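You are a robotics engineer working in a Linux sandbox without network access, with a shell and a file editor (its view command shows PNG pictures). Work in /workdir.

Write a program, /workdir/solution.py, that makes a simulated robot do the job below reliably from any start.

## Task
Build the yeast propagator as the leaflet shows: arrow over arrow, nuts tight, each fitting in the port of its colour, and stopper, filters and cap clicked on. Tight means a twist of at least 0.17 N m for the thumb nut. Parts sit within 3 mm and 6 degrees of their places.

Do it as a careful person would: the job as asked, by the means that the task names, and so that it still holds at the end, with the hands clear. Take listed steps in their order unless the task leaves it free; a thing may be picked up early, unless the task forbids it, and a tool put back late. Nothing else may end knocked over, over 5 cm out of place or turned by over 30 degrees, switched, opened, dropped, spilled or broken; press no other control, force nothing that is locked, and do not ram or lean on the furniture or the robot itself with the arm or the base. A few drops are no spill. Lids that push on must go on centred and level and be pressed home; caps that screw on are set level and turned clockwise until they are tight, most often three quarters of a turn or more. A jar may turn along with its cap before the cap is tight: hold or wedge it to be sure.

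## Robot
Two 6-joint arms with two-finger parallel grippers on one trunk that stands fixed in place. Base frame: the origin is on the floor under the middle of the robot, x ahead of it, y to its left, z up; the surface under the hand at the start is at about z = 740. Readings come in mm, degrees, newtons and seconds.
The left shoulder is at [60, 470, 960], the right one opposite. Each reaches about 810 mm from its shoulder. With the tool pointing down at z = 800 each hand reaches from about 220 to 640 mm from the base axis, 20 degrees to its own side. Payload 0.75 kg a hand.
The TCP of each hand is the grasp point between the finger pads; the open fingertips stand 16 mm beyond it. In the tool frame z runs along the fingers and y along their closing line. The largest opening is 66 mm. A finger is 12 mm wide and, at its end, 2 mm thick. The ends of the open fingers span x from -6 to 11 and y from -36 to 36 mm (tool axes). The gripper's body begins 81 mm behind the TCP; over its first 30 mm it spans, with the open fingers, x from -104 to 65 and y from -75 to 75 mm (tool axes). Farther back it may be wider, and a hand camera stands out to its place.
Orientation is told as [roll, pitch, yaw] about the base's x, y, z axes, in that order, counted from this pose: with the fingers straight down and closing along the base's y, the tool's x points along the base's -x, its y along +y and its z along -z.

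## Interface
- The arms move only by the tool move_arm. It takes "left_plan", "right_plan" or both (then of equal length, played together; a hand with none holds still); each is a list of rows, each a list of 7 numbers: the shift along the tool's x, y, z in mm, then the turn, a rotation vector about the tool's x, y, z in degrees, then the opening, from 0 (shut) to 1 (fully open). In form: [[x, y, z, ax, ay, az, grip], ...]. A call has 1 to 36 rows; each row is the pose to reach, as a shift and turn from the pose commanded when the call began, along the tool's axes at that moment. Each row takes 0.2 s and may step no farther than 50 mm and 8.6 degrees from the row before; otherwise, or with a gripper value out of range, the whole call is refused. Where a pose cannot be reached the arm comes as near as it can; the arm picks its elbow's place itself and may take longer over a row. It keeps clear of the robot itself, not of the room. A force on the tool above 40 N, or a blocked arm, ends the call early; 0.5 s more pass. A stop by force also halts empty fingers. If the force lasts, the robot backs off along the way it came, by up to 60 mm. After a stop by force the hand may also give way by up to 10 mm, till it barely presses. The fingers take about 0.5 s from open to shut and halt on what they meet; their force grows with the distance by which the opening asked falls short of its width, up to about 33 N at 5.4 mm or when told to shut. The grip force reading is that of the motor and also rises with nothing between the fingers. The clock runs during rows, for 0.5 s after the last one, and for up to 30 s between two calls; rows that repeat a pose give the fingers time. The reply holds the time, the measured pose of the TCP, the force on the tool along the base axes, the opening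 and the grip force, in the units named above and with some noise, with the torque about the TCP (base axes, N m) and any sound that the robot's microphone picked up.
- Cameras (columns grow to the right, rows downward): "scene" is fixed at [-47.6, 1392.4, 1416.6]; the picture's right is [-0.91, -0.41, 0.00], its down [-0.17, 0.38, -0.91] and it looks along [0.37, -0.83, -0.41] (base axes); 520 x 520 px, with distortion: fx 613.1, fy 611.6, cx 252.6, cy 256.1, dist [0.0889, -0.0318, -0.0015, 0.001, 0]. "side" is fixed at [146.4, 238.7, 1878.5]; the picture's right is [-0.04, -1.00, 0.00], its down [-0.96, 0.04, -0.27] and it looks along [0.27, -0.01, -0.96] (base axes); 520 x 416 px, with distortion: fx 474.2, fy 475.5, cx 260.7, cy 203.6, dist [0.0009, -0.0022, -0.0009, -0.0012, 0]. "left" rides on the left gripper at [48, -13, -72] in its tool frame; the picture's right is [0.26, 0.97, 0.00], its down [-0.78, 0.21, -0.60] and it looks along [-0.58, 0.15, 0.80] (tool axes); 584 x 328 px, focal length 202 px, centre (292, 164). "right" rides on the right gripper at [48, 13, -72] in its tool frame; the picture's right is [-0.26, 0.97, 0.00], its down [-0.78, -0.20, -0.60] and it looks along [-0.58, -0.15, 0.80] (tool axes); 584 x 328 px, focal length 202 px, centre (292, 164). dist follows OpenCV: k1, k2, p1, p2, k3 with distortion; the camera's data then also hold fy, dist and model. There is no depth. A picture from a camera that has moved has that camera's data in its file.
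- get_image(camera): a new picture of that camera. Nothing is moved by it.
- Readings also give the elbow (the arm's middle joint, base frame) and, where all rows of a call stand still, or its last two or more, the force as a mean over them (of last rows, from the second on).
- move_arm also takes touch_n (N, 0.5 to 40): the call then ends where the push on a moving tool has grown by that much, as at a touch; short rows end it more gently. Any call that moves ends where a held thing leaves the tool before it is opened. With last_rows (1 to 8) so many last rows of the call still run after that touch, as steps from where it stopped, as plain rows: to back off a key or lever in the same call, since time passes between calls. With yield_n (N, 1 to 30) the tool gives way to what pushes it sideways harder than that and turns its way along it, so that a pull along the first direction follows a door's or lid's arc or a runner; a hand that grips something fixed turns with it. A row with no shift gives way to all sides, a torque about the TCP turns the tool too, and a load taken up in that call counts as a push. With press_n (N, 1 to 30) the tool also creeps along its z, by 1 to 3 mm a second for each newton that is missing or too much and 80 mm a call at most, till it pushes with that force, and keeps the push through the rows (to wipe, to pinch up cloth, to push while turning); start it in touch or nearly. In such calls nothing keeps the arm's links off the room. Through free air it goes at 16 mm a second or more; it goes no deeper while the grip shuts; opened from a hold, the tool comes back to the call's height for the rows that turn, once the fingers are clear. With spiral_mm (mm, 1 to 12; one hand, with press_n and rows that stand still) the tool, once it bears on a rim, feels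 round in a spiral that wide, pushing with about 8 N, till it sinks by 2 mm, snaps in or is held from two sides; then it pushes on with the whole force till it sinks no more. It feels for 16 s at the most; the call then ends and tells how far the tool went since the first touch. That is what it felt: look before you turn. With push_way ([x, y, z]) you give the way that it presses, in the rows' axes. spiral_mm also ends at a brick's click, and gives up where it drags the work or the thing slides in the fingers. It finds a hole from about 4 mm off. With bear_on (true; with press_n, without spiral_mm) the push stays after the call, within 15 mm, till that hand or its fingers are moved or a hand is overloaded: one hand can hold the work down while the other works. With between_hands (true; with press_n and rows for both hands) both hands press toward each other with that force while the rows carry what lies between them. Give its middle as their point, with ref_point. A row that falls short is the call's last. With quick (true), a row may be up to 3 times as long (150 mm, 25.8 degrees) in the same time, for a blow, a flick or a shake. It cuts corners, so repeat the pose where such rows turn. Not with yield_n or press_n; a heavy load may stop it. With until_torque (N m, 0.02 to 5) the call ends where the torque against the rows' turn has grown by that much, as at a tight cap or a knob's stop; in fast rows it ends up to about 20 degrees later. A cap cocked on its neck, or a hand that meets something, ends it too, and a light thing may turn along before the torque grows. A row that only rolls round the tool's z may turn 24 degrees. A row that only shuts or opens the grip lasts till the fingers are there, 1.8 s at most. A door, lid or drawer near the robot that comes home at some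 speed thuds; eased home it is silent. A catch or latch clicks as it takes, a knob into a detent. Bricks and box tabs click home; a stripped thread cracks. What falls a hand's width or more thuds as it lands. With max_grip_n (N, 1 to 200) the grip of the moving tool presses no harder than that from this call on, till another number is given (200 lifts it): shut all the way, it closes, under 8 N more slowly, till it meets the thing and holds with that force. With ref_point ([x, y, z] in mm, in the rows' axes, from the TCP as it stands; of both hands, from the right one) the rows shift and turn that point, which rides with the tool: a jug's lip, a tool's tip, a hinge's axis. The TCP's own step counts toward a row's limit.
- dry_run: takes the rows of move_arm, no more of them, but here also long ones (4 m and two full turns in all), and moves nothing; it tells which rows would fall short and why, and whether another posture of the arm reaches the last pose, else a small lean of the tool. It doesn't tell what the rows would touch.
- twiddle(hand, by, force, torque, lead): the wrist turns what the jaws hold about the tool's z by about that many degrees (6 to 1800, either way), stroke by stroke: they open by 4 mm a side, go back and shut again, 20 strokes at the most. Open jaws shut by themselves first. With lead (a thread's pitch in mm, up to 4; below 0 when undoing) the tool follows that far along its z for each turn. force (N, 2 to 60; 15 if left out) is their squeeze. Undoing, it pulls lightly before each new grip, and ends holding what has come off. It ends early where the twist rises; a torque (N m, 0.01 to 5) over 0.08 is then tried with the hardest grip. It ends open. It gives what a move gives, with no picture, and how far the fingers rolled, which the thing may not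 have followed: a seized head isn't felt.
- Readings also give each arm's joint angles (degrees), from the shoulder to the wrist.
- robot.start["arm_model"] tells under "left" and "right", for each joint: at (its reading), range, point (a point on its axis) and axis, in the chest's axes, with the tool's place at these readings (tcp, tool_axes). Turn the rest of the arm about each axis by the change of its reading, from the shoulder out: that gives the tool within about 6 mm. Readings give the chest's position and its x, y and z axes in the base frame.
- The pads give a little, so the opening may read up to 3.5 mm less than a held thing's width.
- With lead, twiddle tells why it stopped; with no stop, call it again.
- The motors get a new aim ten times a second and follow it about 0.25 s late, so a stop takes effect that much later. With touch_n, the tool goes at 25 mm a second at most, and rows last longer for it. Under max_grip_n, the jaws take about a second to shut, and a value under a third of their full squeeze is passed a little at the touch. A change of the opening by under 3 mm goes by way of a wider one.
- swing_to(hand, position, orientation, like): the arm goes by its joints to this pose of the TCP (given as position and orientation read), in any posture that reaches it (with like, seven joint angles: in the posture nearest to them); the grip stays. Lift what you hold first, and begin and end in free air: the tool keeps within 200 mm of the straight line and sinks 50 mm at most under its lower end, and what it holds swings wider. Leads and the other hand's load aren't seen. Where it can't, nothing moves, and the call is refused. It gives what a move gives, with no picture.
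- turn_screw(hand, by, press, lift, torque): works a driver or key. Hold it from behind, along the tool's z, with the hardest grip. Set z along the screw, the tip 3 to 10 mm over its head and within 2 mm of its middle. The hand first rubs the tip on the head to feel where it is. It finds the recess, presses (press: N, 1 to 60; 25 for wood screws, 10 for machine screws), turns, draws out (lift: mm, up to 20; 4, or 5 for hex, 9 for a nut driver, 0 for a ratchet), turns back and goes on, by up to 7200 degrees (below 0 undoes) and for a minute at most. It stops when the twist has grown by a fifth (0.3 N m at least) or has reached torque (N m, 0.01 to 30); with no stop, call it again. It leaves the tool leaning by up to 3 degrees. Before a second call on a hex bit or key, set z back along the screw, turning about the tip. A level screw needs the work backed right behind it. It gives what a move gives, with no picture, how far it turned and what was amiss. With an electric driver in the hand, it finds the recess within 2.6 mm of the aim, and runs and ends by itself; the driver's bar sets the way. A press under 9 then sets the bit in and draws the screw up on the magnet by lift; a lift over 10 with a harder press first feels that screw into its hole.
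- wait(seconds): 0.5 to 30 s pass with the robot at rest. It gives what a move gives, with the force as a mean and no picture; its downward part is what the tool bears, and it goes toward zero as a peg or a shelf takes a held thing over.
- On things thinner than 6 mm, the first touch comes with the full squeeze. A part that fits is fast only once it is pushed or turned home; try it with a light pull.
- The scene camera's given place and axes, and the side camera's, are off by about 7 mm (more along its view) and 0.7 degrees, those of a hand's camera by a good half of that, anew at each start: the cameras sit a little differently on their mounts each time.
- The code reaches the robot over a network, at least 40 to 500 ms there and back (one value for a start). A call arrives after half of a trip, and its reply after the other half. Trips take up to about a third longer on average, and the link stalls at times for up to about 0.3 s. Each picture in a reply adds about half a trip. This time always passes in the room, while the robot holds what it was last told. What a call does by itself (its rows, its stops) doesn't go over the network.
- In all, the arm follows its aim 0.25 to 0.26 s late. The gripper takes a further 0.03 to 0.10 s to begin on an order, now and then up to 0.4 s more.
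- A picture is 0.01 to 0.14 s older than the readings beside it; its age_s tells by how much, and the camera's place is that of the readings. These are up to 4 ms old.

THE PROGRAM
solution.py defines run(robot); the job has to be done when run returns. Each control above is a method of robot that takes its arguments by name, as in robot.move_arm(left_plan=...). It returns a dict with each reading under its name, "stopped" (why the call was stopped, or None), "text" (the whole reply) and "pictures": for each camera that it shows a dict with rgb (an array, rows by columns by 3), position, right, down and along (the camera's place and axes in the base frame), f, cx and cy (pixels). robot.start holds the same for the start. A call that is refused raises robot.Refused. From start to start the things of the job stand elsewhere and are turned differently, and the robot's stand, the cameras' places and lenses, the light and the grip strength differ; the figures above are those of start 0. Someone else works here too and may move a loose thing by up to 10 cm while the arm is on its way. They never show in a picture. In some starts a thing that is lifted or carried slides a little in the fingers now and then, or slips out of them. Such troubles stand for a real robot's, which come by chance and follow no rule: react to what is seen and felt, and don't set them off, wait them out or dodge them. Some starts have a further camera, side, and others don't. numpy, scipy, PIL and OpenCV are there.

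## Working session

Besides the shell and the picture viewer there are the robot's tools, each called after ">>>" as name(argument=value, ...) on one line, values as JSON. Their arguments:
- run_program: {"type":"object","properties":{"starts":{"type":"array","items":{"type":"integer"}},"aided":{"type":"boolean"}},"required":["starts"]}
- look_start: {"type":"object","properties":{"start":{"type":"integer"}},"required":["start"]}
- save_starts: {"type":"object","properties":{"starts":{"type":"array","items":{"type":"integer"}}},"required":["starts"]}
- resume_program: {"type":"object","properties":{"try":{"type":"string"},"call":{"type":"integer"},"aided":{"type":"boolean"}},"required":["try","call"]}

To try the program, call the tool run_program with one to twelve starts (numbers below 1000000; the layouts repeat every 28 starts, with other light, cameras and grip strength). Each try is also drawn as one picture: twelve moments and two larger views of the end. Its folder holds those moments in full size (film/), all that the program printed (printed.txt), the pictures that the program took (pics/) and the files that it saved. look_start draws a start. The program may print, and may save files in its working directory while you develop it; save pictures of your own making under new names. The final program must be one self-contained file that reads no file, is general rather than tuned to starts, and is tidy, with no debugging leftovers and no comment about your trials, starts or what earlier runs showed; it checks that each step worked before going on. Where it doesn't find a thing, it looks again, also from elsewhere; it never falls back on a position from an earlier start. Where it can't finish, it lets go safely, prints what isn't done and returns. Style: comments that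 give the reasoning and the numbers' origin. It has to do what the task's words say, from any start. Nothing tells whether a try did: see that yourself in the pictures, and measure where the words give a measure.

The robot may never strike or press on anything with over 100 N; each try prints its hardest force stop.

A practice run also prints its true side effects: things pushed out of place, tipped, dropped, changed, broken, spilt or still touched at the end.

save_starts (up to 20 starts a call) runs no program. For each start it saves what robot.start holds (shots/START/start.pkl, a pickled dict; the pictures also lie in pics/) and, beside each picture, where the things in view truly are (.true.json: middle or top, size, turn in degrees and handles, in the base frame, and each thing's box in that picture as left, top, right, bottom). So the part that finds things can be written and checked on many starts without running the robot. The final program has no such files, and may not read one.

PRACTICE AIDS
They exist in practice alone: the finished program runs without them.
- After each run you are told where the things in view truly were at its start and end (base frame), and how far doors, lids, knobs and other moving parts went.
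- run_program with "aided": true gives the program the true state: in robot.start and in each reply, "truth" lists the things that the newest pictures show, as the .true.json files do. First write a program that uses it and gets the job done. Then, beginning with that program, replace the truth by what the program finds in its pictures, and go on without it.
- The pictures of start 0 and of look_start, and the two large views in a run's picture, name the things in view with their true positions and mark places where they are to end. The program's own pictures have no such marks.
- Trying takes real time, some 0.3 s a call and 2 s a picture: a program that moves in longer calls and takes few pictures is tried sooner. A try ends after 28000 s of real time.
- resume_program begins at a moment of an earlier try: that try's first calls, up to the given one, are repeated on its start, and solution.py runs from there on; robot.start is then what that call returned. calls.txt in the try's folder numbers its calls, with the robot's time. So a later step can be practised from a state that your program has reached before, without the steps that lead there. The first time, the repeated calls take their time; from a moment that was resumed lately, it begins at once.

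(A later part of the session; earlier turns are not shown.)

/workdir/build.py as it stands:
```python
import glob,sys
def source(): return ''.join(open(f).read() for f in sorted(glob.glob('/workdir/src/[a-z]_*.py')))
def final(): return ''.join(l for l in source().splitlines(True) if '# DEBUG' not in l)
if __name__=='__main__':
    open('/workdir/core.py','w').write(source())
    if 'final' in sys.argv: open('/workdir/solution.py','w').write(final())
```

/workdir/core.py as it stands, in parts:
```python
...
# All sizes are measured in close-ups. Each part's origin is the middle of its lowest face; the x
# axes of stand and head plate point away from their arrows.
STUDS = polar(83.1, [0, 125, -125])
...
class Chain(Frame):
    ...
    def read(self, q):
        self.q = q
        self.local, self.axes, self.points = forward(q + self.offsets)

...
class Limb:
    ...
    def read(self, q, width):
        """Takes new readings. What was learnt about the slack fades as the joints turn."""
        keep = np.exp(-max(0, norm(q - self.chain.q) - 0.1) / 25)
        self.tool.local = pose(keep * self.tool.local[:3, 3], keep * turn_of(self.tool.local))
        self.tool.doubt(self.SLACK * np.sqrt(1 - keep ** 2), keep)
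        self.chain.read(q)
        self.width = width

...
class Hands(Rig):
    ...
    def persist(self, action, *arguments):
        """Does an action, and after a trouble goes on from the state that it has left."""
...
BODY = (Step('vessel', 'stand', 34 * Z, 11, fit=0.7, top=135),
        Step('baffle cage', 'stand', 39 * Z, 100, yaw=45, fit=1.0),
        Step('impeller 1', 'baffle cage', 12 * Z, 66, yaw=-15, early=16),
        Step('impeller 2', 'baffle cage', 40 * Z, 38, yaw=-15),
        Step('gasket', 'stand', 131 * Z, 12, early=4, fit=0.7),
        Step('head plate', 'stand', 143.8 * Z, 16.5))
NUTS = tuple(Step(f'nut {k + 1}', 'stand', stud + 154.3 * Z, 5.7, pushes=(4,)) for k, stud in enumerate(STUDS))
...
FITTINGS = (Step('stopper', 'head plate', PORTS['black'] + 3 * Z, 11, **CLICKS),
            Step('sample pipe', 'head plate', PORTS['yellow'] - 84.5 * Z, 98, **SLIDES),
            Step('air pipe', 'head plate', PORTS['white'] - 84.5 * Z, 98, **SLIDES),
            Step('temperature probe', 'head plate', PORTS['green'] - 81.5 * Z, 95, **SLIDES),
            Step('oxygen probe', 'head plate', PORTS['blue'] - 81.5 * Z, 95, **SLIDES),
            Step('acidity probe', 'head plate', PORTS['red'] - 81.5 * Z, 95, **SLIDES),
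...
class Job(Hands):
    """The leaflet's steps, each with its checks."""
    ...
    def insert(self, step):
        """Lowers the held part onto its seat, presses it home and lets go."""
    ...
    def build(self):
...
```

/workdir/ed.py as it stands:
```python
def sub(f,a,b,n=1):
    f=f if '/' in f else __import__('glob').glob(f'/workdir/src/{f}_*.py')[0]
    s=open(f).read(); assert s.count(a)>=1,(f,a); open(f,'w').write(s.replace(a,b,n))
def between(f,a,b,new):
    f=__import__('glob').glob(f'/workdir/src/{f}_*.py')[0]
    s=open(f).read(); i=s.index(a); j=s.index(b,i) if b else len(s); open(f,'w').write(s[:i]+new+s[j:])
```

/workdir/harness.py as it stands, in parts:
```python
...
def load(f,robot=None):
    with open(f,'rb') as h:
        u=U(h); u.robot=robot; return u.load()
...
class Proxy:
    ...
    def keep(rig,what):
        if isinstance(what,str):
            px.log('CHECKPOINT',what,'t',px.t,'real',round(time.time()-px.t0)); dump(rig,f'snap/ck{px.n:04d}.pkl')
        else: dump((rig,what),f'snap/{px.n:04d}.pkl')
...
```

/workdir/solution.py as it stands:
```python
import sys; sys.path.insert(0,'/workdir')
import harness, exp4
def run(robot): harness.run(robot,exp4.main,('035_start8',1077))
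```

```bash
cd /workdir; ./lg 036 1100 | grep -v "^ *[0-9]* [lr] off" | grep -v "REFUSED\|travel\|down \|watch\|look [lr] " | cut -c1-110 | sed -E 's/ (acidity|oxygen|temperature) probe/ \1/; s/head plate/hp/' | awk '!/look lr/ || /:0.[0-5]/'
```

```text
1106 closed right temperature 16.8 22.2 at [-.95 .72 -.78]
1108 CHECKPOINT temperature t 1728.2 real 53
1113 look lr temperature:0.88 vessel:0.39
1116 look lr temperature:0.85 vessel:0.39
1129 closed left temperature 16.3 21.7 at [-.52 .16 1.38]
1133 CHECKPOINT temperature t 1759.3 real 86
1133 seat temperature .1
1144 PECK temperature 0 [-.01 .01] -3.37 lean .07 F 2.8
1145 OFFSET temperature [.94 -.38 .15] [-.08 -.09 .06] w 16.2
1149 OFFSET temperature [.12 -.15 -.2] [.14 .13 -.01] w 26.6
1149 CHECKPOINT temperature t 1781.9 real 111
1150 choose left oxygen [inf inf inf inf]
1151 choose right oxygen [4.0 4.92]
1160 closed right oxygen 17.1 22.2 at [1.05 -.28 -.53]
1162 CHECKPOINT oxygen t 1808.1 real 127
1167 look lr oxygen:0.86 vessel:0.37
1170 look lr oxygen:0.86 vessel:0.33
1178 look lr oxygen:0.85 vessel:0.38
1179 closed left oxygen 16.7 21.9 at [.27 .34 3.5]
1183 CHECKPOINT oxygen t 1835.1 real 152
1183 seat oxygen .2
1198 PECK oxygen 0 [-.02 -.01] -2.78 lean .19 F 2.1
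1199 OFFSET oxygen [-.64 -.34 -1.03] [-.06 .17 -.04] w 16.7
1203 OFFSET oxygen [-.16 -.01 .04] [.07 -.03 -.01] w 26.9
1203 CHECKPOINT oxygen t 1862.0 real 180
1204 choose left acidity [inf inf inf inf]
1205 choose right acidity [4.37 4.76]
1216 closed right acidity 16.7 21.9 at [.41 1.33 -.74]
1218 CHECKPOINT acidity t 1891.1 real 198
1223 look lr acidity:0.81 vessel:0.37
1226 look lr acidity:0.78 vessel:0.38
1230 look lr acidity:0.74 vessel:0.37
1231 closed left acidity 16.7 22.5 at [.19 -. 1.34]
1235 CHECKPOINT acidity t 1913.5 real 227
1235 seat acidity .05
1248 PECK acidity 0 [.57 .59] -4.89 lean .23 F 2.8
1249 OFFSET acidity [.84 -.87 .15] [-.31 -.13 .01] w 16.7
1253 OFFSET acidity [.27 -.25 -.38] [.13 .1 -.01] w 26.6
1253 CHECKPOINT acidity t 1938.5 real 261
1254 choose left condenser [inf inf inf inf]
1255 choose right condenser [3.35 4.34]
1262 closed right condenser 25.0 21.5 at [.97 .24 -.21]
1264 CHECKPOINT condenser t 1960.8 real 276
1277 closed left condenser 25.0 22.1 at [-.76 .13 -.13]
1281 CHECKPOINT condenser t 1982.2 real 298
1281 seat condenser .04
1294 PECK condenser 0 [.39 .16] -3.07 lean .33 F .1
1295 OFFSET condenser [.15 -1.07 -.61] [-.51 . .13] w 25.0
1299 OFFSET condenser [-1.14 -.98 -.58] [-.49 .65 .04] w 35.3
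1299 CHECKPOINT condenser t 2004.5 real 321
1300 choose left cap [inf inf inf inf inf]
1301 choose right cap [.21]
1303 moved cap .29 .95 [-2.08 4.76 -.] [. -. -.]
1308 closed right cap 15.0 21.8 at [.12 1.46 -.87]
1310 CHECKPOINT cap t 2026.3 real 335
1310 seat cap .12
1318 CHECKPOINT cap t 2037.3 real 345
1319 choose left cap [2.47 4.49 6.02]
1326 closed left cap 15.1 22.6 at [.54 -.37 -.31]
1328 CHECKPOINT cap t 2056.8 real 358
1328 seat cap 2.0
1332 look lr stand:0.68 sample pipe:0.79 cap:0.58
1336 look lr stand:0.68 sample pipe:0.79 cap:0.57
1339 PECK cap 0 [-.29 -.75] -1.36 lean .28 F 1.3
1342 PECK cap 1 [-.31 -.45] -1.06 lean .04 F 3.1
1345 PECK cap 2 [.61 -.28] -.22 lean .12 F 1.9
1348 PECK cap 3 [.36 1.04] -3.05 lean .29 F 2.2
1349 OFFSET cap [-.81 .52 -.73] [-.07 . .03] w 15.1
1350 TEXT move_arm heard: snap
1350 press 8 dq [-.01 .01 .27 .07 -.35 -.32] F [-2.8 2.6 9.2] at [488.94 131.14 939.82]
1350 OFFSET cap [-.75 .84 -2.25] [.03 .01 .34] w 15.1
1354 OFFSET cap [-.45 -.8 1.02] [-.17 -.04 .] w 24.9
1354 CHECKPOINT cap t 2086.5 real 393
1355 choose left air filter [inf inf inf 123.49 104.0]
1356 choose right air filter [inf inf inf 11.42 3.91]
1363 closed right air filter 28.3 21.9 at [.72 -.64 -.68]
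1365 CHECKPOINT air filter t 2109.2 real 407
1365 seat air filter .36
1373 CHECKPOINT air filter t 2119.8 real 417
1374 choose left air filter [.84]
1381 closed left air filter 28.2 22.2 at [.12 -.78 -.45]
1383 CHECKPOINT air filter t 2138.8 real 429
1383 seat air filter .79
1396 PECK air filter 0 [.42 -.13] -2.86 lean .19 F 2.0
1397 TEXT move_arm heard: snap
1397 OFFSET air filter [-.49 -.02 -.65] [.2 .07 .01] w 28.2
1401 OFFSET air filter [-.43 .08 -.04] [-.1 .1 -.] w 39.4
1401 CHECKPOINT air filter t 2161.0 real 453
1402 choose left exhaust filter [inf inf inf inf 3.33]
1411 closed left exhaust filter 36.5 21.5 at [1.39 .05 1.19]
1413 CHECKPOINT exhaust filter t 2180.7 real 465
1413 seat exhaust filter .06
1424 PECK exhaust filter 0 [.33 .14] -5.09 lean .23 F 2.4
1425 TEXT move_arm heard: snap
1425 OFFSET exhaust filter [-1.77 .9 .42] [.33 .28 .12] w 36.5
1429 OFFSET exhaust filter [-.29 .24 -.5] [-.41 .24 -.02] w 47.5
1429 CHECKPOINT exhaust filter t 2199.8 real 487
1431 END t 2209.2 real 491
```

View /workdir/runs/036_start8/film.png

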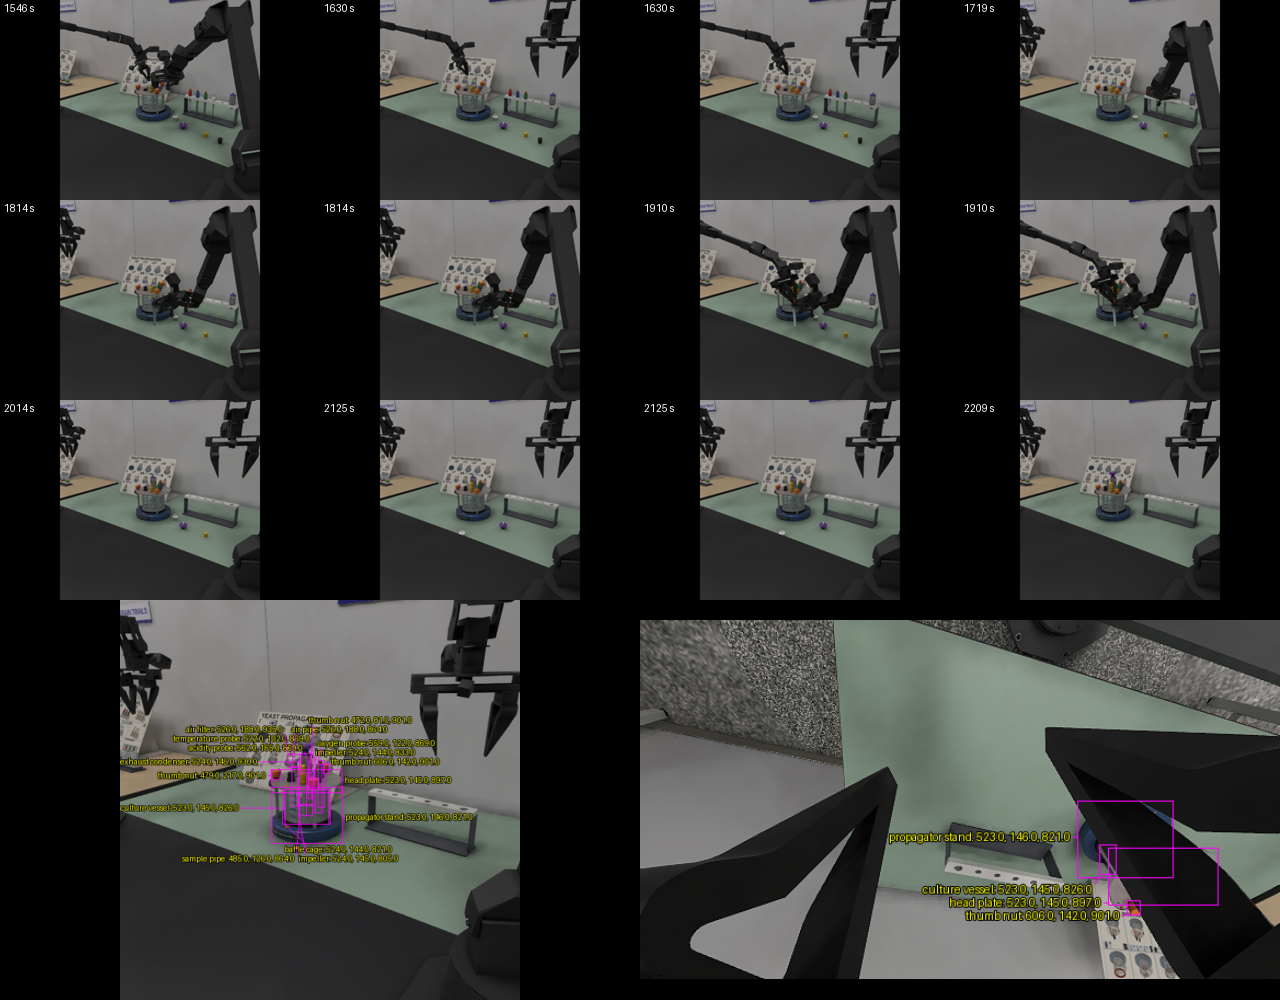

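```bash
cd /workdir && python - <<'E'
from ed import *
s=open('src/i_job.py').read()
s+='''
    def give_up(self, trouble):
        """Puts down what the hands hold, takes them out of the way and tells what is left to do."""
        for arm in self.both:
            for action in [self.set_down] * bool(arm.held) + [self.park]:
                try:
                    self.persist(action, arm)
                except (Trouble, self.robot.Refused) as further:
                    print(f'While clearing up: {further}')
        steps = [step.name for step in BODY + NUTS] + ['tightening'] + [step.name for step in FITTINGS]
        print(f'Stopped, since {trouble}. Not done:', ', '.join(name for name in steps if name not in self.done))


def run(robot):
    job = Job(robot)
    try:
        job.persist(job.survey)
        keep(job, 'survey')  # DEBUG
        job.build()
        print('The propagator is built.')
    except (Trouble, robot.Refused) as trouble:
        job.give_up(trouble)
'''
open('src/i_job.py','w').write(s)
E
cat > exp4.py <<'E'
import core as c
def main(robot,job):
    if job is None: return c.run(robot)
    job.reply=robot.start
    try:
        job.build(); print('built')
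    except (c.Trouble,robot.Refused) as t: job.give_up(t)
E
cat > whole.py <<'E'
import sys; sys.path.insert(0,'/workdir')
import harness, exp4
def run(robot): harness.run(robot,exp4.main)
E
python build.py && cp whole.py solution.py && python -c "import core"; df -h /workdir | tail -1; du -sh runs
```

```text
/dev/vda        252G  2.4G   79G   3% /
864M	runs
```

>>> run_program(starts=[28,29,30,31])

```text
start 28: the program ran to its end; ended at 1624 s after 1112 calls; force stops 0; side effects: none; picture: runs/037_start28/film.png
truly, at the start (base frame, mm): propagator stand middle [506.0, 259.0, 821.0], turned -90.0 degrees; culture vessel middle [353.0, 445.0, 792.0], turned -90.0 degrees; baffle cage middle [323.0, 101.0, 782.0], turned -88.0 degrees; impeller middle [338.0, -29.0, 754.0], turned -86.0 degrees; impeller middle [332.0, -107.0, 754.0], turned -102.0 degrees; vessel gasket middle [344.0, 644.0, 746.0], turned -73.0 degrees; head plate middle [559.0, 513.0, 754.0], turned -85.0 degrees; acidity probe middle [573.0, 93.0, 820.0], turned -77.0 degrees; oxygen probe middle [584.0, 48.0, 820.0], turned -77.0 degrees; temperature probe middle [594.0, 3.0, 820.0], turned -77.0 degrees; air pipe middle [604.0, -42.0, 815.0], turned -77.0 degrees; sample pipe middle [615.0, -87.0, 815.0], turned -77.0 degrees; exhaust condenser middle [625.0, -131.0, 867.0], turned -77.0 degrees; thumb nut middle [422.0, 12.0, 752.0], turned 7.0 degrees; thumb nut middle [422.0, -76.0, 752.0], turned -9.0 degrees; thumb nut middle [501.0, -220.0, 752.0], turned 8.0 degrees
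truly, at the end (base frame, mm): propagator stand middle [506.0, 260.0, 821.0], turned -90.0 degrees; culture vessel middle [506.0, 261.0, 826.0], turned -120.0 degrees; baffle cage middle [507.0, 262.0, 821.0], turned -90.0 degrees; impeller middle [507.0, 262.0, 805.0], turned -35.0 degrees; impeller middle [507.0, 262.0, 833.0], turned -30.0 degrees; vessel gasket middle [506.0, 260.0, 877.0], turned -123.0 degrees; head plate middle [506.0, 260.0, 897.0], turned -89.0 degrees; acidity probe middle [543.0, 282.0, 869.0], turned -69.0 degrees; oxygen probe middle [544.0, 239.0, 869.0], turned 40.0 degrees; temperature probe middle [506.0, 217.0, 869.0], turned 51.0 degrees; air pipe middle [505.0, 303.0, 864.0], turned 75.0 degrees; sample pipe middle [469.0, 238.0, 864.0], turned 70.0 degrees; exhaust condenser middle [506.0, 260.0, 930.0], turned 46.0 degrees; thumb nut middle [458.0, 327.0, 901.0], turned 3.0 degrees; thumb nut middle [589.0, 260.0, 901.0], turned -4.0 degrees; thumb nut middle [459.0, 192.0, 901.0], turned 33.0 degrees
the vessel does not show in the fingers; trying again
the nut 1 is not where it was; trying again
The propagator is built.

start 29: the program ran to its end; ended at 1217 s after 824 calls; force stops 0; side effects: none; picture: runs/037_start29/film.png
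truly, at the start (base frame, mm): propagator stand middle [532.0, 326.0, 821.0], turned -86.0 degrees; culture vessel middle [370.0, 542.0, 792.0], turned -95.0 degrees; baffle cage middle [330.0, 179.0, 782.0], turned -79.0 degrees; impeller middle [316.0, 64.0, 754.0], turned -91.0 degrees; impeller middle [308.0, -6.0, 754.0], turned -91.0 degrees; vessel gasket middle [372.0, 726.0, 746.0], turned -85.0 degrees; head plate middle [559.0, 592.0, 754.0], turned -91.0 degrees; acidity probe middle [630.0, 150.0, 820.0], turned -100.0 degrees; oxygen probe middle [622.0, 105.0, 820.0], turned -100.0 degrees; temperature probe middle [613.0, 59.0, 820.0], turned -100.0 degrees; air pipe middle [605.0, 14.0, 815.0], turned -100.0 degrees; sample pipe middle [597.0, -31.0, 815.0], turned -100.0 degrees; exhaust condenser middle [588.0, -76.0, 867.0], turned -100.0 degrees; thumb nut middle [397.0, 54.0, 752.0], turned 1.0 degrees; thumb nut middle [509.0, 38.0, 752.0], turned -10.0 degrees; thumb nut middle [352.0, -68.0, 752.0], turned 24.0 degrees
truly, at the end (base frame, mm): propagator stand middle [532.0, 326.0, 821.0], turned -87.0 degrees; culture vessel middle [531.0, 327.0, 826.0], turned -124.0 degrees; baffle cage middle [531.0, 328.0, 821.0], turned -87.0 degrees; impeller middle [531.0, 328.0, 833.0], turned -28.0 degrees; impeller middle [532.0, 328.0, 805.0], turned -20.0 degrees; vessel gasket middle [532.0, 325.0, 877.0], turned -142.0 degrees; head plate middle [531.0, 326.0, 897.0], turned -87.0 degrees; acidity probe middle [630.0, 150.0, 820.0], turned -100.0 degrees; oxygen probe middle [622.0, 105.0, 820.0], turned -100.0 degrees; temperature probe middle [613.0, 59.0, 820.0], turned -100.0 degrees; air pipe middle [277.0, 522.0, 746.0], turned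 97.0 degrees; sample pipe middle [496.0, 303.0, 864.0], turned 65.0 degrees; exhaust condenser middle [588.0, -76.0, 867.0], turned -101.0 degrees; thumb nut middle [489.0, 256.0, 901.0], turned -8.0 degrees; thumb nut middle [615.0, 331.0, 901.0], turned -10.0 degrees; thumb nut middle [481.0, 391.0, 901.0], turned 19.0 degrees
the left hand does not get to its place; trying again
the air pipe does not sit in its place; trying again
the air pipe is not where it was; trying again
ing.shape]
            ~~~~~^^^^^^^^^^^^^
KeyError: <core.Shape object at 0x7fa81fb6cf50>

start 30: the program ran to its end; ended at 474 s after 291 calls; force stops 5, the hardest at 42 N; side effects: none; picture: runs/037_start30/film.png
truly, at the start (base frame, mm): propagator stand middle [524.0, 157.0, 821.0], turned -88.0 degrees; culture vessel middle [342.0, 353.0, 792.0], turned -88.0 degrees; baffle cage middle [314.0, 64.0, 782.0], turned -91.0 degrees; impeller middle [329.0, -150.0, 754.0], turned -124.0 degrees; impeller middle [315.0, -254.0, 754.0], turned -78.0 degrees; vessel gasket middle [331.0, 564.0, 746.0], turned -83.0 degrees; head plate middle [552.0, 470.0, 754.0], turned -86.0 degrees; acidity probe middle [606.0, -65.0, 820.0], turned -71.0 degrees; oxygen probe middle [621.0, -109.0, 820.0], turned -71.0 degrees; temperature probe middle [636.0, -152.0, 820.0], turned -71.0 degrees; air pipe middle [650.0, -196.0, 815.0], turned -71.0 degrees; sample pipe middle [665.0, -239.0, 815.0], turned -71.0 degrees; exhaust condenser middle [680.0, -283.0, 867.0], turned -71.0 degrees; thumb nut middle [280.0, -58.0, 752.0], turned -1.0 degrees; thumb nut middle [342.0, -58.0, 752.0], turned -21.0 degrees; thumb nut middle [414.0, -185.0, 752.0], turned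 22.0 degrees
truly, at the end (base frame, mm): propagator stand middle [524.0, 157.0, 821.0], turned -88.0 degrees; culture vessel middle [524.0, 157.0, 826.0], turned -76.0 degrees; baffle cage middle [525.0, 156.0, 821.0], turned -88.0 degrees; impeller middle [525.0, 156.0, 805.0], turned -88.0 degrees; impeller middle [525.0, 156.0, 833.0], turned -28.0 degrees; vessel gasket middle [331.0, 564.0, 746.0], turned -83.0 degrees; head plate middle [552.0, 470.0, 754.0], turned -86.0 degrees; acidity probe middle [606.0, -65.0, 820.0], turned -71.0 degrees; oxygen probe middle [621.0, -109.0, 820.0], turned -71.0 degrees; temperature probe middle [636.0, -152.0, 820.0], turned -71.0 degrees; air pipe middle [650.0, -196.0, 815.0], turned -71.0 degrees; sample pipe middle [665.0, -239.0, 815.0], turned -71.0 degrees; exhaust condenser middle [680.0, -283.0, 867.0], turned -71.0 degrees; thumb nut middle [280.0, -58.0, 752.0], turned -1.0 degrees; thumb nut middle [342.0, -58.0, 752.0], turned -21.0 degrees; thumb nut middle [414.0, -185.0, 752.0], turned 22.0 degrees
the vessel is not where it was; trying again
the left arm was stopped: stopped (left hand): the force on the tool passed its limit at 42 N (the readings are from after the stop); the commanded pose is now the measured one; trying again
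the left arm was stopped: stopped (left hand): the force on the tool passed its limit at 40 N (the readings are from after the stop); the commanded pose is now the measured one; trying again
the left arm was stopped: stopped (left hand): the force on the tool passed its limit at 40 N (the readings are from after the stop); the commanded pose is now the measured one; trying again
the left arm was stopped: stopped (left hand): the force on the tool passed its limit at 40 N (the readings are from after the stop); the commanded pose is now the measured one; trying again
Stopped, since the left arm was stopped: stopped (left hand): the force on the tool passed its limit at 40 N (the readings are from after the stop); the commanded pose is now the measured one. Not done: gasket, head plate, nut 1, nut 2, nut 3, tightening, stopper, sample pipe, air pipe, temperature probe, oxygen probe, acidity probe, condenser, cap, air filter, exhaust filter

start 31: the program ran to its end; ended at 1615 s after 1059 calls; force stops 0; side effects: none; picture: runs/037_start31/film.png
truly, at the start (base frame, mm): propagator stand middle [526.0, 255.0, 821.0], turned -90.0 degrees; culture vessel middle [354.0, 458.0, 792.0], turned -95.0 degrees; baffle cage middle [316.0, 182.0, 782.0], turned -91.0 degrees; impeller middle [402.0, 47.0, 754.0], turned -61.0 degrees; impeller middle [308.0, -56.0, 754.0], turned -92.0 degrees; vessel gasket middle [343.0, 645.0, 746.0], turned -84.0 degrees; head plate middle [554.0, 522.0, 754.0], turned -89.0 degrees; acidity probe middle [551.0, 26.0, 820.0], turned -60.0 degrees; oxygen probe middle [574.0, -14.0, 820.0], turned -60.0 degrees; temperature probe middle [596.0, -54.0, 820.0], turned -60.0 degrees; air pipe middle [619.0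, -94.0, 815.0], turned -60.0 degrees; sample pipe middle [642.0, -134.0, 815.0], turned -60.0 degrees; exhaust condenser middle [664.0, -175.0, 867.0], turned -60.0 degrees; thumb nut middle [293.0, 84.0, 752.0], turned 31.0 degrees; thumb nut middle [430.0, -59.0, 752.0], turned 7.0 degrees; thumb nut middle [400.0, -197.0, 752.0], turned 11.0 degrees
truly, at the end (base frame, mm): propagator stand middle [526.0, 256.0, 821.0], turned -91.0 degrees; culture vessel middle [526.0, 255.0, 826.0], turned -125.0 degrees; baffle cage middle [525.0, 256.0, 821.0], turned -90.0 degrees; impeller middle [525.0, 256.0, 805.0], turned -30.0 degrees; impeller middle [525.0, 256.0, 833.0], turned -27.0 degrees; vessel gasket middle [527.0, 256.0, 877.0], turned -155.0 degrees; head plate middle [525.0, 255.0, 897.0], turned -90.0 degrees; acidity probe middle [562.0, 276.0, 869.0], turned -41.0 degrees; oxygen probe middle [563.0, 233.0, 869.0], turned 61.0 degrees; temperature probe middle [525.0, 212.0, 869.0], turned 29.0 degrees; air pipe middle [526.0, 298.0, 864.0], turned 34.0 degrees; sample pipe middle [488.0, 234.0, 864.0], turned 81.0 degrees; exhaust condenser middle [526.0, 255.0, 930.0], turned 89.0 degrees; thumb nut middle [609.0, 255.0, 901.0], turned 44.0 degrees; thumb nut middle [478.0, 188.0, 901.0], turned -6.0 degrees; thumb nut middle [479.0, 324.0, 901.0], turned 44.0 degrees
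the baffle cage is not where it was; trying again
neither hand gets at the exhaust filter; trying again
neither hand gets at the exhaust filter; trying again
neither hand gets at the exhaust filter; trying again
neither hand gets at the exhaust filter; trying again
Stopped, since neither hand gets at the exhaust filter. Not done: exhaust filter
```

```bash
cd /workdir; for s in 28 29 30 31; do echo == $s; grep -E "TROUBLE|END|heard" runs/037_start$s/log.txt | cut -c1-110 | head -12; done; n=$(grep -n TROUBLE runs/037_start29/log.txt | head -1 | cut -d: -f2 | awk '{print $1}'); ./lg 037_start29 $((n-32)) $((n+40)) | grep -v REFUSED | cut -c1-130
```

```text
== 28
  55 TROUBLE Trouble('the vessel does not show in the fingers')
 239 TROUBLE Trouble('the nut 1 is not where it was')
 706 TEXT move_arm heard: snap
1036 TEXT move_arm heard: snap
1066 TEXT move_arm heard: snap
1095 TEXT move_arm heard: snap
1101 END t 1623.50 real 2411
== 29
 626 TEXT move_arm heard: snap
 671 TROUBLE Trouble('the left hand does not get to its place')
 787 TROUBLE Trouble('the air pipe does not sit in its place')
 793 TEXT move_arm heard: thud, thud
 796 TROUBLE Trouble('the air pipe is not where it was')
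 805 END t 1216.80 real 2051
== 30
  46 TROUBLE Trouble('the vessel is not where it was')
 251 TROUBLE Trouble('the left arm was stopped: stopped (left hand): the force on the tool passed its limit at
 260 TROUBLE Trouble('the left arm was stopped: stopped (left hand): the force on the tool passed its limit at
 271 TROUBLE Trouble('the left arm was stopped: stopped (left hand): the force on the tool passed its limit at
 280 TROUBLE Trouble('the left arm was stopped: stopped (left hand): the force on the tool passed its limit at
 289 TROUBLE Trouble('the left arm was stopped: stopped (left hand): the force on the tool passed its limit at
 291 END t 474.00 real 425
== 31
  80 TROUBLE Trouble('the baffle cage is not where it was')
 671 TEXT move_arm heard: snap
 993 TEXT move_arm heard: snap
1021 TEXT move_arm heard: snap
1027 TROUBLE Trouble('neither hand gets at the exhaust filter')
1030 TROUBLE Trouble('neither hand gets at the exhaust filter')
1033 TROUBLE Trouble('neither hand gets at the exhaust filter')
1037 TROUBLE Trouble('neither hand gets at the exhaust filter')
1040 TROUBLE Trouble('neither hand gets at the exhaust filter')
1041 END t 1614.70 real 2471
 639 r off [-1.17 -.64 -1.55] F [-3.9 -5.8 1.4]
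 640 look r sample pipe:0.78
 640 travel right 0 4 6
 641 r off [1.58 -2.52 -2.14] F [-5.1 -6.8 2.7]
 642 look r sample pipe:0.72 condenser:0.35
 644 down right off [-1.77 4.44 .11] [.3 .16 .45] F [-5.6 -6.1 2.6]
 646 down right off [-1.2 1.03 .38] [.09 .26 .3] F [-4.1 -5.4 4.6]
 648 down right off [-.34 1.02 .03] [-.09 -.24 .03] F [-3.8 -6.4 4.0]
 649 closed right sample pipe 16.4 33.0 at [.88 -.16 -.41]
 650 r off [.55 -.12 -2.52] F [1.1 .6 -4.0]
 651 look r sample pipe:0.85
 651 CHECKPOINT sample pipe t 1014.2 real 1873
 651 travel right 993.07 8 19
 652 r off [-.54 -.38 -3.08] F [-.1 .5 1.7]
 653 look r sample pipe:0.93
 653 travel left 0 20 41
 654 l off [.86 -1.98 2.13] F [-3.6 4.4 -1.0]
 656 look lr sample pipe:0.93
 656 travel left 0 7 9
 657 l off [1.8 -1.2 1.8] F [-.1 2.0 2.6]
 659 look lr sample pipe:0.91
 661 down left off [-.47 1.96 -.47] [-. -.17 .12] F [.0 .5 1.3]
 663 down left off [-.83 -1.9 .47] [.09 -.06 -.07] F [.2 .0 2.9]
 665 down left off [2.38 -.01 .76] [.19 .1 .13] F [-.6 1.8 2.5]
 667 down left off [1.31 1.44 -2.63] [-.17 .19 .16] F [-.2 -.4 2.0]
 669 down left off [-1.91 -1.1 3.2] [-.04 -.32 -.13] F [.4 -.9 2.0]
 671 down left off [.58 -.79 2.02] [-.13 -.16 -.21] F [1.2 -1.2 2.4]
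 671 TROUBLE Trouble('the left hand does not get to its place')
 673 l off [-.67 1.78 1.44] F [.4 -.7 -3.8]
 674 r off [.33 -1.15 -2.82] F [1.1 .2 -5.3]
 674 travel right 0 20 30
 675 r off [2.08 -1.92 -.7] F [.4 .5 2.2]
 676 look r sample pipe:0.97
 676 travel left 0 20 28
 677 l off [.01 .91 .7] F [4.6 -6.2 -.6]
 679 look lr sample pipe:0.93
 679 travel left 0 7 9
 680 l off [-1.46 -1.41 1.66] F [-1.1 1.1 1.8]
 682 look lr sample pipe:0.9
 684 down left off [.12 -.77 -1.33] [.27 .19 .1] F [-.6 -.3 2.0]
 686 down left off [.94 1.05 -1.43] [-.23 .11 .2] F [.2 -1.4 2.1]
 688 down left off [-.09 -.74 .49] [.04 -.08 -.16] F [.2 -1.0 2.1]
 690 look lr sample pipe:0.89
 691 closed left sample pipe 6.2 33.0 at [.93 -.05 .52]
 693 r off [2.19 .29 .87] F [3.3 2.7 -3.5]
 695 look lr sample pipe:0.88
 695 CHECKPOINT sample pipe t 1062.0 real 1914
 695 seat sample pipe .09
 695 travel left 1078.15 20 24
 696 l off [.17 1.47 -.74] F [-.6 .9 2.5]
 696 watch 200
 696 travel right 0 20 50
 697 r off [2.06 -.89 .27] F [-6.5 -9.1 -.5]
 699 look lr sample pipe:0.84 stand:0.65 head plate:0.87
 701 down left off [-.74 -. -.43] [.17 .16 -.18] F [-1.0 .9 2.1]
 703 look lr sample pipe:0.85 head plate:0.88 stand:0.65
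 705 down left off [.09 -.39 .2] [-.11 -.19 .] F [.4 .1 1.9]
 707 down left off [-.27 .46 .09] [-.12 .26 .19] F [.7 .0 1.8]
 709 down left off [.41 .33 -.32] [.02 -.33 .12] F [.2 .1 1.2]
 711 down left off [.36 .49 .11] [-.06 .13 .06] F [-.8 1.4 1.9]
```

```bash
cd /workdir && ./lg 037_start29 745 797 | grep -v "REFUSED\|travel\| down \| [lr] off" | cut -c1-130; python show.py 037_start29 767,780,786,796 s=1.3
```

```text
 752 look lr air pipe:0.92
 753 closed left air pipe 6.8 33.3 at [-.51 .01 1.06]
 757 look lr air pipe:0.85
 757 CHECKPOINT air pipe t 1144.8 real 1981
 757 seat air pipe .12
 758 watch 200
 761 look lr air pipe:0.85 head plate:0.89 stand:0.67
 765 look lr air pipe:0.86 head plate:0.87 stand:0.67
 770 PECK air pipe 0 [-.05 -.56] -1.97 lean .08 F 1.9
 773 PECK air pipe 1 [.45 -.32] -3.27 lean .08 F 1.6
 774 OFFSET air pipe [1.06 -2.95 1.52] [-.52 -.26 -.08] w 6.8
 775 press 5 dq [.04 .01 -.1 -.05 .49 .04] F [.7 .0 9.6] at [533.76 364.68 940.68]
 775 OFFSET air pipe [.61 -.97 1.24] [-.15 -.09 -.] w 6.8
 776 press 10 dq [.04 -.12 .02 -.18 .47 .31] F [3.8 -1.2 15.8] at [532.27 365.1 940.75]
 776 OFFSET air pipe [-.33 1.35 1.29] [.21 .06 -.13] w 6.8
 780 moved air pipe .37 .52 [-.26 -.33 -12.24] [.14 -.81 -.01]
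 780 moved air pipe .52 .58 [.17 -.53 -12.33] [-1.02 -1.96 -.04]
 780 look lr air pipe:0.58
 780 OFFSET air pipe [-.27 -.47 -12.34] [-2.17 -.37 -.04] w 17.4
 783 moved air pipe .36 .53 [.65 -.48 -11.87] [-1.43 -4. -.11]
 783 moved air pipe .53 .59 [-.19 -2.93 -11.05] [-.49 -4.93 -1.94]
 783 look lr air pipe:0.59
 783 OFFSET air pipe [-2.42 -1.63 -11.05] [-4.22 -2.59 -1.96] w 17.4
 786 moved air pipe .32 .66 [.21 -.15 -10.77] [1.16 -4.12 4.26]
 786 look lr air pipe:0.66
 786 OFFSET air pipe [.05 -.27 -10.78] [-2.59 -3.42 4.22] w 17.4
 787 TROUBLE Trouble('the air pipe does not sit in its place')
 791 choose left air pipe [13.54 15.03 18.09 18.14]
 792 choose right air pipe [inf inf]
 793 TEXT move_arm heard: thud, thud
 794 look l air pipe:0.44
 796 look l air pipe:0.34
 796 TROUBLE Trouble('the air pipe is not where it was')Traceback (most recent call last):
  File "/workdir/show.py", line 23, in <module>
    rig,v=get(run,n,int(o.get('study',1)))
          ~~~^^^^^^^^^^^^^^^^^^^^^^^^^^^^^
  File "/workdir/show.py", line 9, in get
    rig,x=harness.load(f[0]); vs,wary=x if isinstance(x,tuple) else ([x],())
                       ~^^^
IndexError: list index out of range
```

View /workdir/v/a.png

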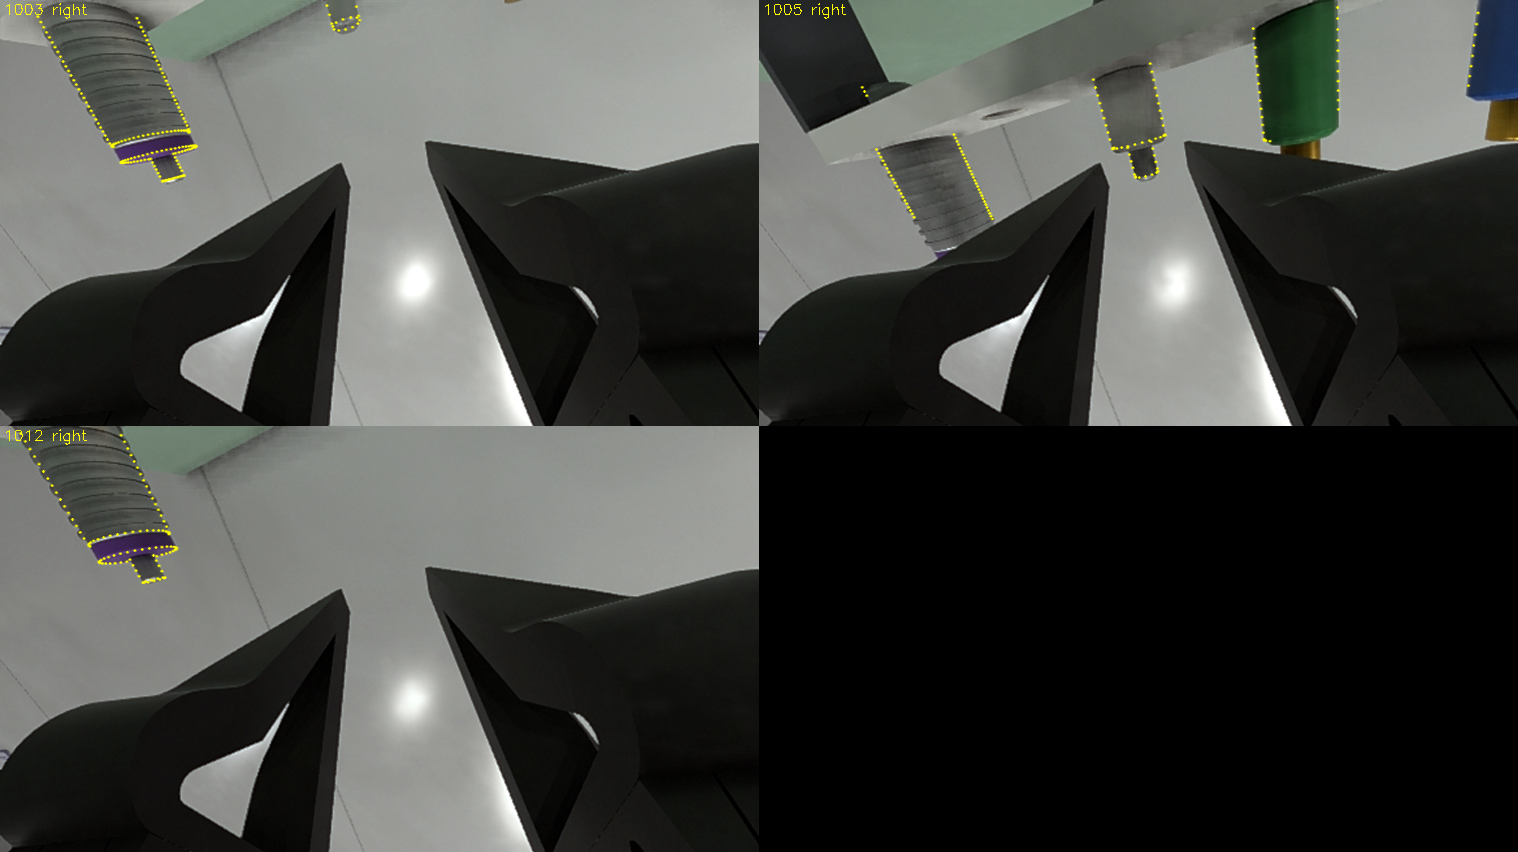

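```bash
cd /workdir && python show.py 037_start29 764,765,779,780 s=1.3
```

```text
(no output)
```

View /workdir/v/a.png

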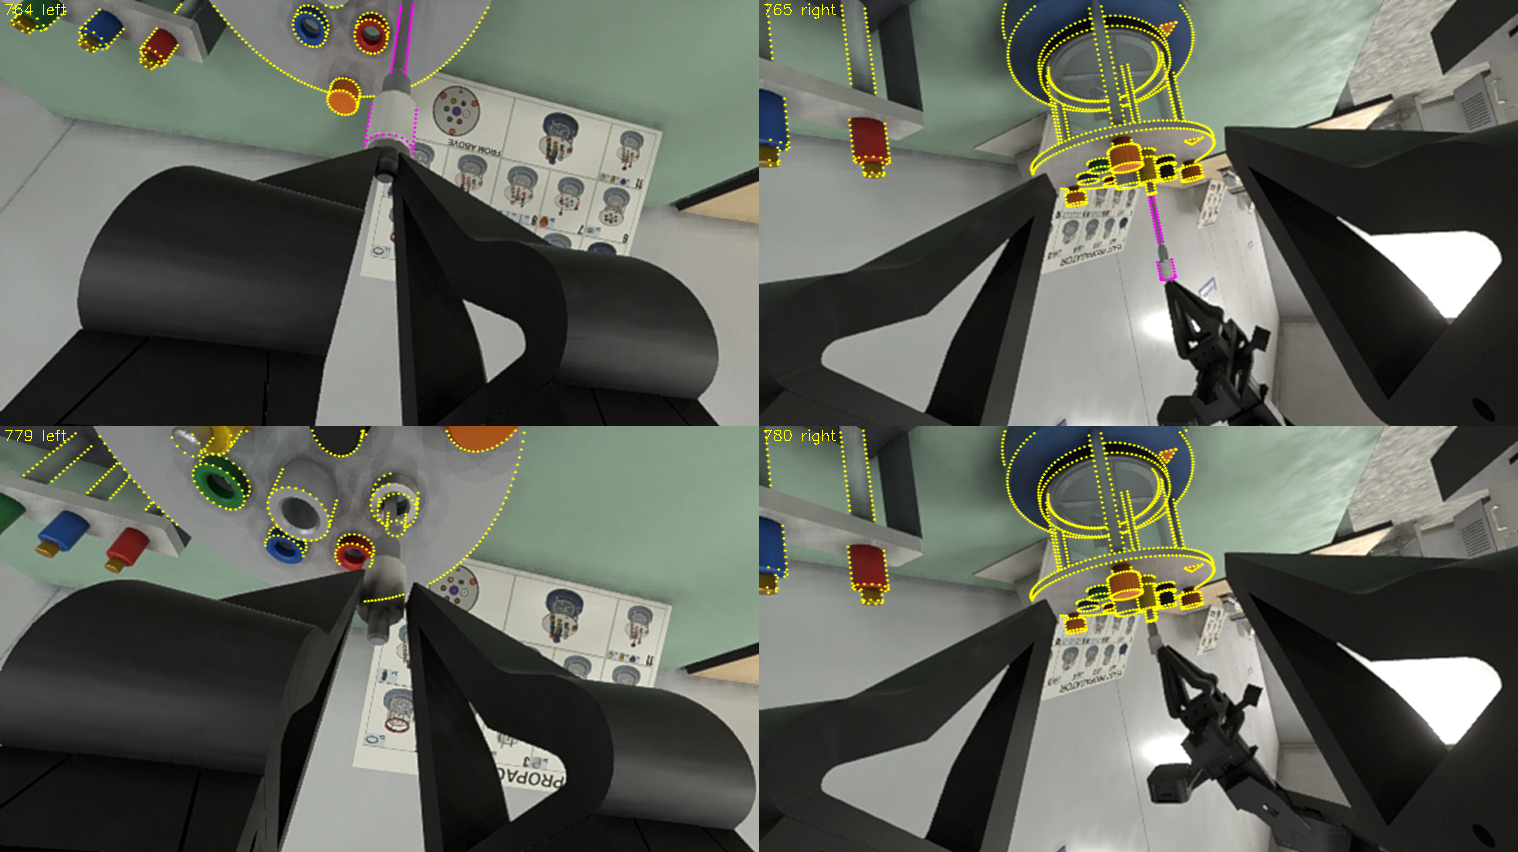

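```bash
cd /workdir && ./lg 037_start30 236 253 | cut -c1-150; ./lg 037_start31 1022 1028 | cut -c1-150;  ./lg 037_start28 40 75 | cut -c1-150 | grep -v " [lr] off\|travel"; python - <<'E'
import pickle,glob,numpy as np
np.set_printoptions(precision=1,suppress=True,linewidth=200)
cs=pickle.load(open(glob.glob('runs/037_start30/calls.pkl')[0],'rb'))
for n,name,kw,o in cs:
    if 245<=n<=252 and name!='get_image':
        print(n,name,{k:(np.array(v) if k in('position','orientation','like') else (len(v) if isinstance(v,list) else v)) for k,v in kw.items()})
        print('    ',o['t'],o['left_position'],o['left_orientation'],o['left_joint angles'],o['left_wrist_force'])
E
```

```text
 237 down left off [-.37 -.12 .41] [-.02 .11 -.01] F [.3 -.3 2.1]
 238 PECK impeller 2 0 [-. -.2] -3.06 lean .11 F .3
 239 l off [.89 -1.47 2.7] F [2.1 -2.1 13.4]
 239 OFFSET impeller 2 [1.7 1.1 .67] [.39 -.35 -.18] w 16.4
 241 l off [-.1 .34 -2.23] F [2.2 -1.2 -4.2]
 243 look lr impeller 2:0.78
 243 OFFSET impeller 2 [1.07 .52 .02] [.11 .14 .12] w 27.1
 243 CHECKPOINT impeller 2 t 391.6 real 375
 243 choose left gasket [5.99 3.75 7.51 5.34]
 243 travel left 919.0 8 17
 244 l off [-.78 3.98 .87] F [.3 -.2 2.8]
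 245 look l gasket:0.97
 245 travel left 0 14 16
 246 l off [.4 2.26 1.38] F [.6 1.2 2.3]
 247 look l gasket:0.96
 249 down left off [-5.55 -1.86 3.38] [-.15 .97 -.58] F [-15.5 -3.2 29.6]
 251 TEXT swing_to stopped (left hand): the force on the tool passed its limit at 42 N (the readings are from after the stop); the commanded pose is n
 251 TROUBLE Trouble('the left arm was stopped: stopped (left hand): the force on the tool passed its limit at 42 N (the readings are from after the s
 253 l off [1.58 1.74 4.65] F [1.2 .6 -3.5]
1023 l off [-.17 .35 -.74] F [1.1 -.8 -4.0]
1025 look lr air filter:0.76
1025 OFFSET air filter [.26 -.48 .21] [-.2 .26 -.01] w 39.4
1025 CHECKPOINT air filter t 1582.7 real 2447
1025 travel right 0 20 50
1026 r off [-.2 -.24 -.73] F [3.7 2.8 .8]
1026 choose left exhaust filter [96.27 49.18 58.49 47.55 31.96]
1026 travel left 0 14 16
1027 l off [.35 .15 .16] F [4.3 .7 2.7]
1027 choose right exhaust filter [inf inf inf inf inf]
1027 TROUBLE Trouble('neither hand gets at the exhaust filter')
 42 locate head plate [[1.12 .88]]
 42 locate stand [[.99 .88] [.99 .88] [.99 .88]]
 42 locate gasket [[.82 .94]]
 42 locate rack [[.87 .82] [.6 .82]]
 42 locate baffle cage [[1.09 .88]]
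 42 locate vessel [[.25 .7] [.19 .7] [.18 .7] [.18 .71]]
 42 locate nut 1 [[.95 .93] [.94 .91] [.92 .89]]
 42 locate nut 2 [[.94 .9] [.92 .88]]
 42 locate nut 3 [[.92 .89]]
 42 locate exhaust filter [[.77 .95]]
 42 locate cap [[.95 .87]]
 42 locate stopper [[.91 .92]]
 42 locate air filter [[.8 .81]]
 42 locate impeller 1 [[.96 .9] [.94 .9] [.79 .22] [.69 .33]]
 42 locate impeller 2 [[.94 .9] [.79 .21] [.69 .33] [.69 .43]]
 42 CHECKPOINT survey t 69.6 real 79
 42 choose left vessel [.1]
 44 look l vessel:0.79
 46 look l vessel:0.78
 48 down left off [.61 -.03 1.19] [-.17 -.18 -.16] F [.4 .5 1.7]
 49 closed left vessel 5.4 20.2 at [-.83 -65.16 .68]
 51 look l vessel:0.3
 51 CHECKPOINT vessel t 88.5 real 93
 51 seat vessel .09
 52 watch 160
 55 look lr stand:0.67 vessel:0.42
 55 TROUBLE Trouble('the vessel does not show in the fingers')
 58 seat vessel .09
 59 watch 160
 62 moved vessel .3 .69 [3.95 13.9 -13.47] [7.6 -2.63 -.24]
 62 look lr stand:0.68 vessel:0.69
 64 down left off [.24 1.83 -1.88] [.41 .07 -.05] F [1.2 .4 -1.6]
 66 look lr stand:0.76 vessel:0.73
 68 down left off [-.07 -.4 -.47] [.16 .17 -.15] F [1.1 .0 -1.5]
 69 PECK vessel 0 [-.64 .23] -2.68 lean .23 F -2.4
 70 OFFSET vessel [-.88 .1 1.02] [-.02 .28 -.18] w 6.1
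 74 look lr vessel:0.79
 74 OFFSET vessel [-.96 .3 1.33] [-.05 .26 .04] w 16.3
 74 CHECKPOINT vessel t 117.5 real 123
 75 choose left baffle cage [1.17 3.54]
246 move_arm {'left_plan': 8}
     400.9 [347.1, 508.1, 778.2] [-1.3, 0.0, 12.5] [-8.4, 14.8, 0.0, 134.1, 2.4, 31.1, 1.9] [0.6, 1.2, 2.3]
248 swing_to {'hand': 'left', 'position': array([341.9, 504.4, 765.5]), 'orientation': array([-0.1,  0.7, 12. ]), 'like': array([ -7.3,  17. ,   0. , 135.1,   0.5,  29.1,   4.5])}
     402.3 [341.4, 504.9, 764.9] [-0.2, 0.6, 12.3] [-7.2, 17.0, 0.0, 135.0, 0.6, 28.7, 4.5] [0.1, 0.5, 2.3]
249 swing_to {'hand': 'left', 'position': array([348.6, 507.4, 752.8]), 'orientation': array([-1.2, -0. , 13.2]), 'like': array([ -8.1,  19.9,   0. , 134.2,   2.5,  26.1,   2.5])}
     403.2 [341.1, 504.5, 755.4] [-1.1, 1.2, 12.2] [-7.9, 19.0, 0.0, 134.7, 2.7, 27.5, 1.9] [-15.5, -3.2, 29.6]
250 swing_to {'hand': 'left', 'position': array([345. , 504.7, 772.2]), 'orientation': array([-0.2, -0.3, 12. ]), 'like': array([ -7.2,  17. ,   0. , 135.1,   0.5,  29. ,   4.5])}
     404.3 [341.6, 504.5, 765.6] [-0.2, 0.9, 12.4] [-7.2, 17.0, 0.0, 134.7, 0.7, 29.2, 4.5] [3.2, 0.7, -4.5]
251 swing_to {'hand': 'left', 'position': array([351.3, 508.4, 751.1]), 'orientation': array([-1.2, -0.5, 13.5]), 'like': array([ -8. ,  20. ,   0. , 134.2,   2.5,  26. ,   2.5])}
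     405.7 [343.9, 505.3, 755.8] [-0.8, 0.8, 12.4] [-7.7, 19.1, 0.0, 134.4, 1.9, 27.3, 3.0] [-1.7, -0.6, 8.1]
252 wait {'seconds': 0.5}
     407.0 [343.9, 505.3, 755.8] [-0.8, 0.8, 12.4] [-7.7, 19.1, 0.0, 134.4, 1.9, 27.4, 3.0] [-2.4, -0.7, 4.9]
```

```bash
cd /workdir && python show.py 037_start30 245,247 s=1.3; ls runs/037_start30/film; python - <<'E'
import cv2,glob
a=cv2.imread('/workdir/v/a.png'); fs=sorted(glob.glob('/workdir/runs/037_start30/film/*'))[-3:]
import numpy as np
b=np.hstack([cv2.resize(cv2.imread(f),(a.shape[1]//3,a.shape[1]//3)) for f in fs]); cv2.imwrite('/workdir/v/a.png',np.vstack([a[:,:b.shape[1]],b]))
E
```

```text
00_0s.png
01_27s.png
02_46s.png
03_70s.png
04_103s.png
05_140s.png
06_167s.png
07_216s.png
08_271s.png
09_340s.png
10_398s.png
11_474s.png
```

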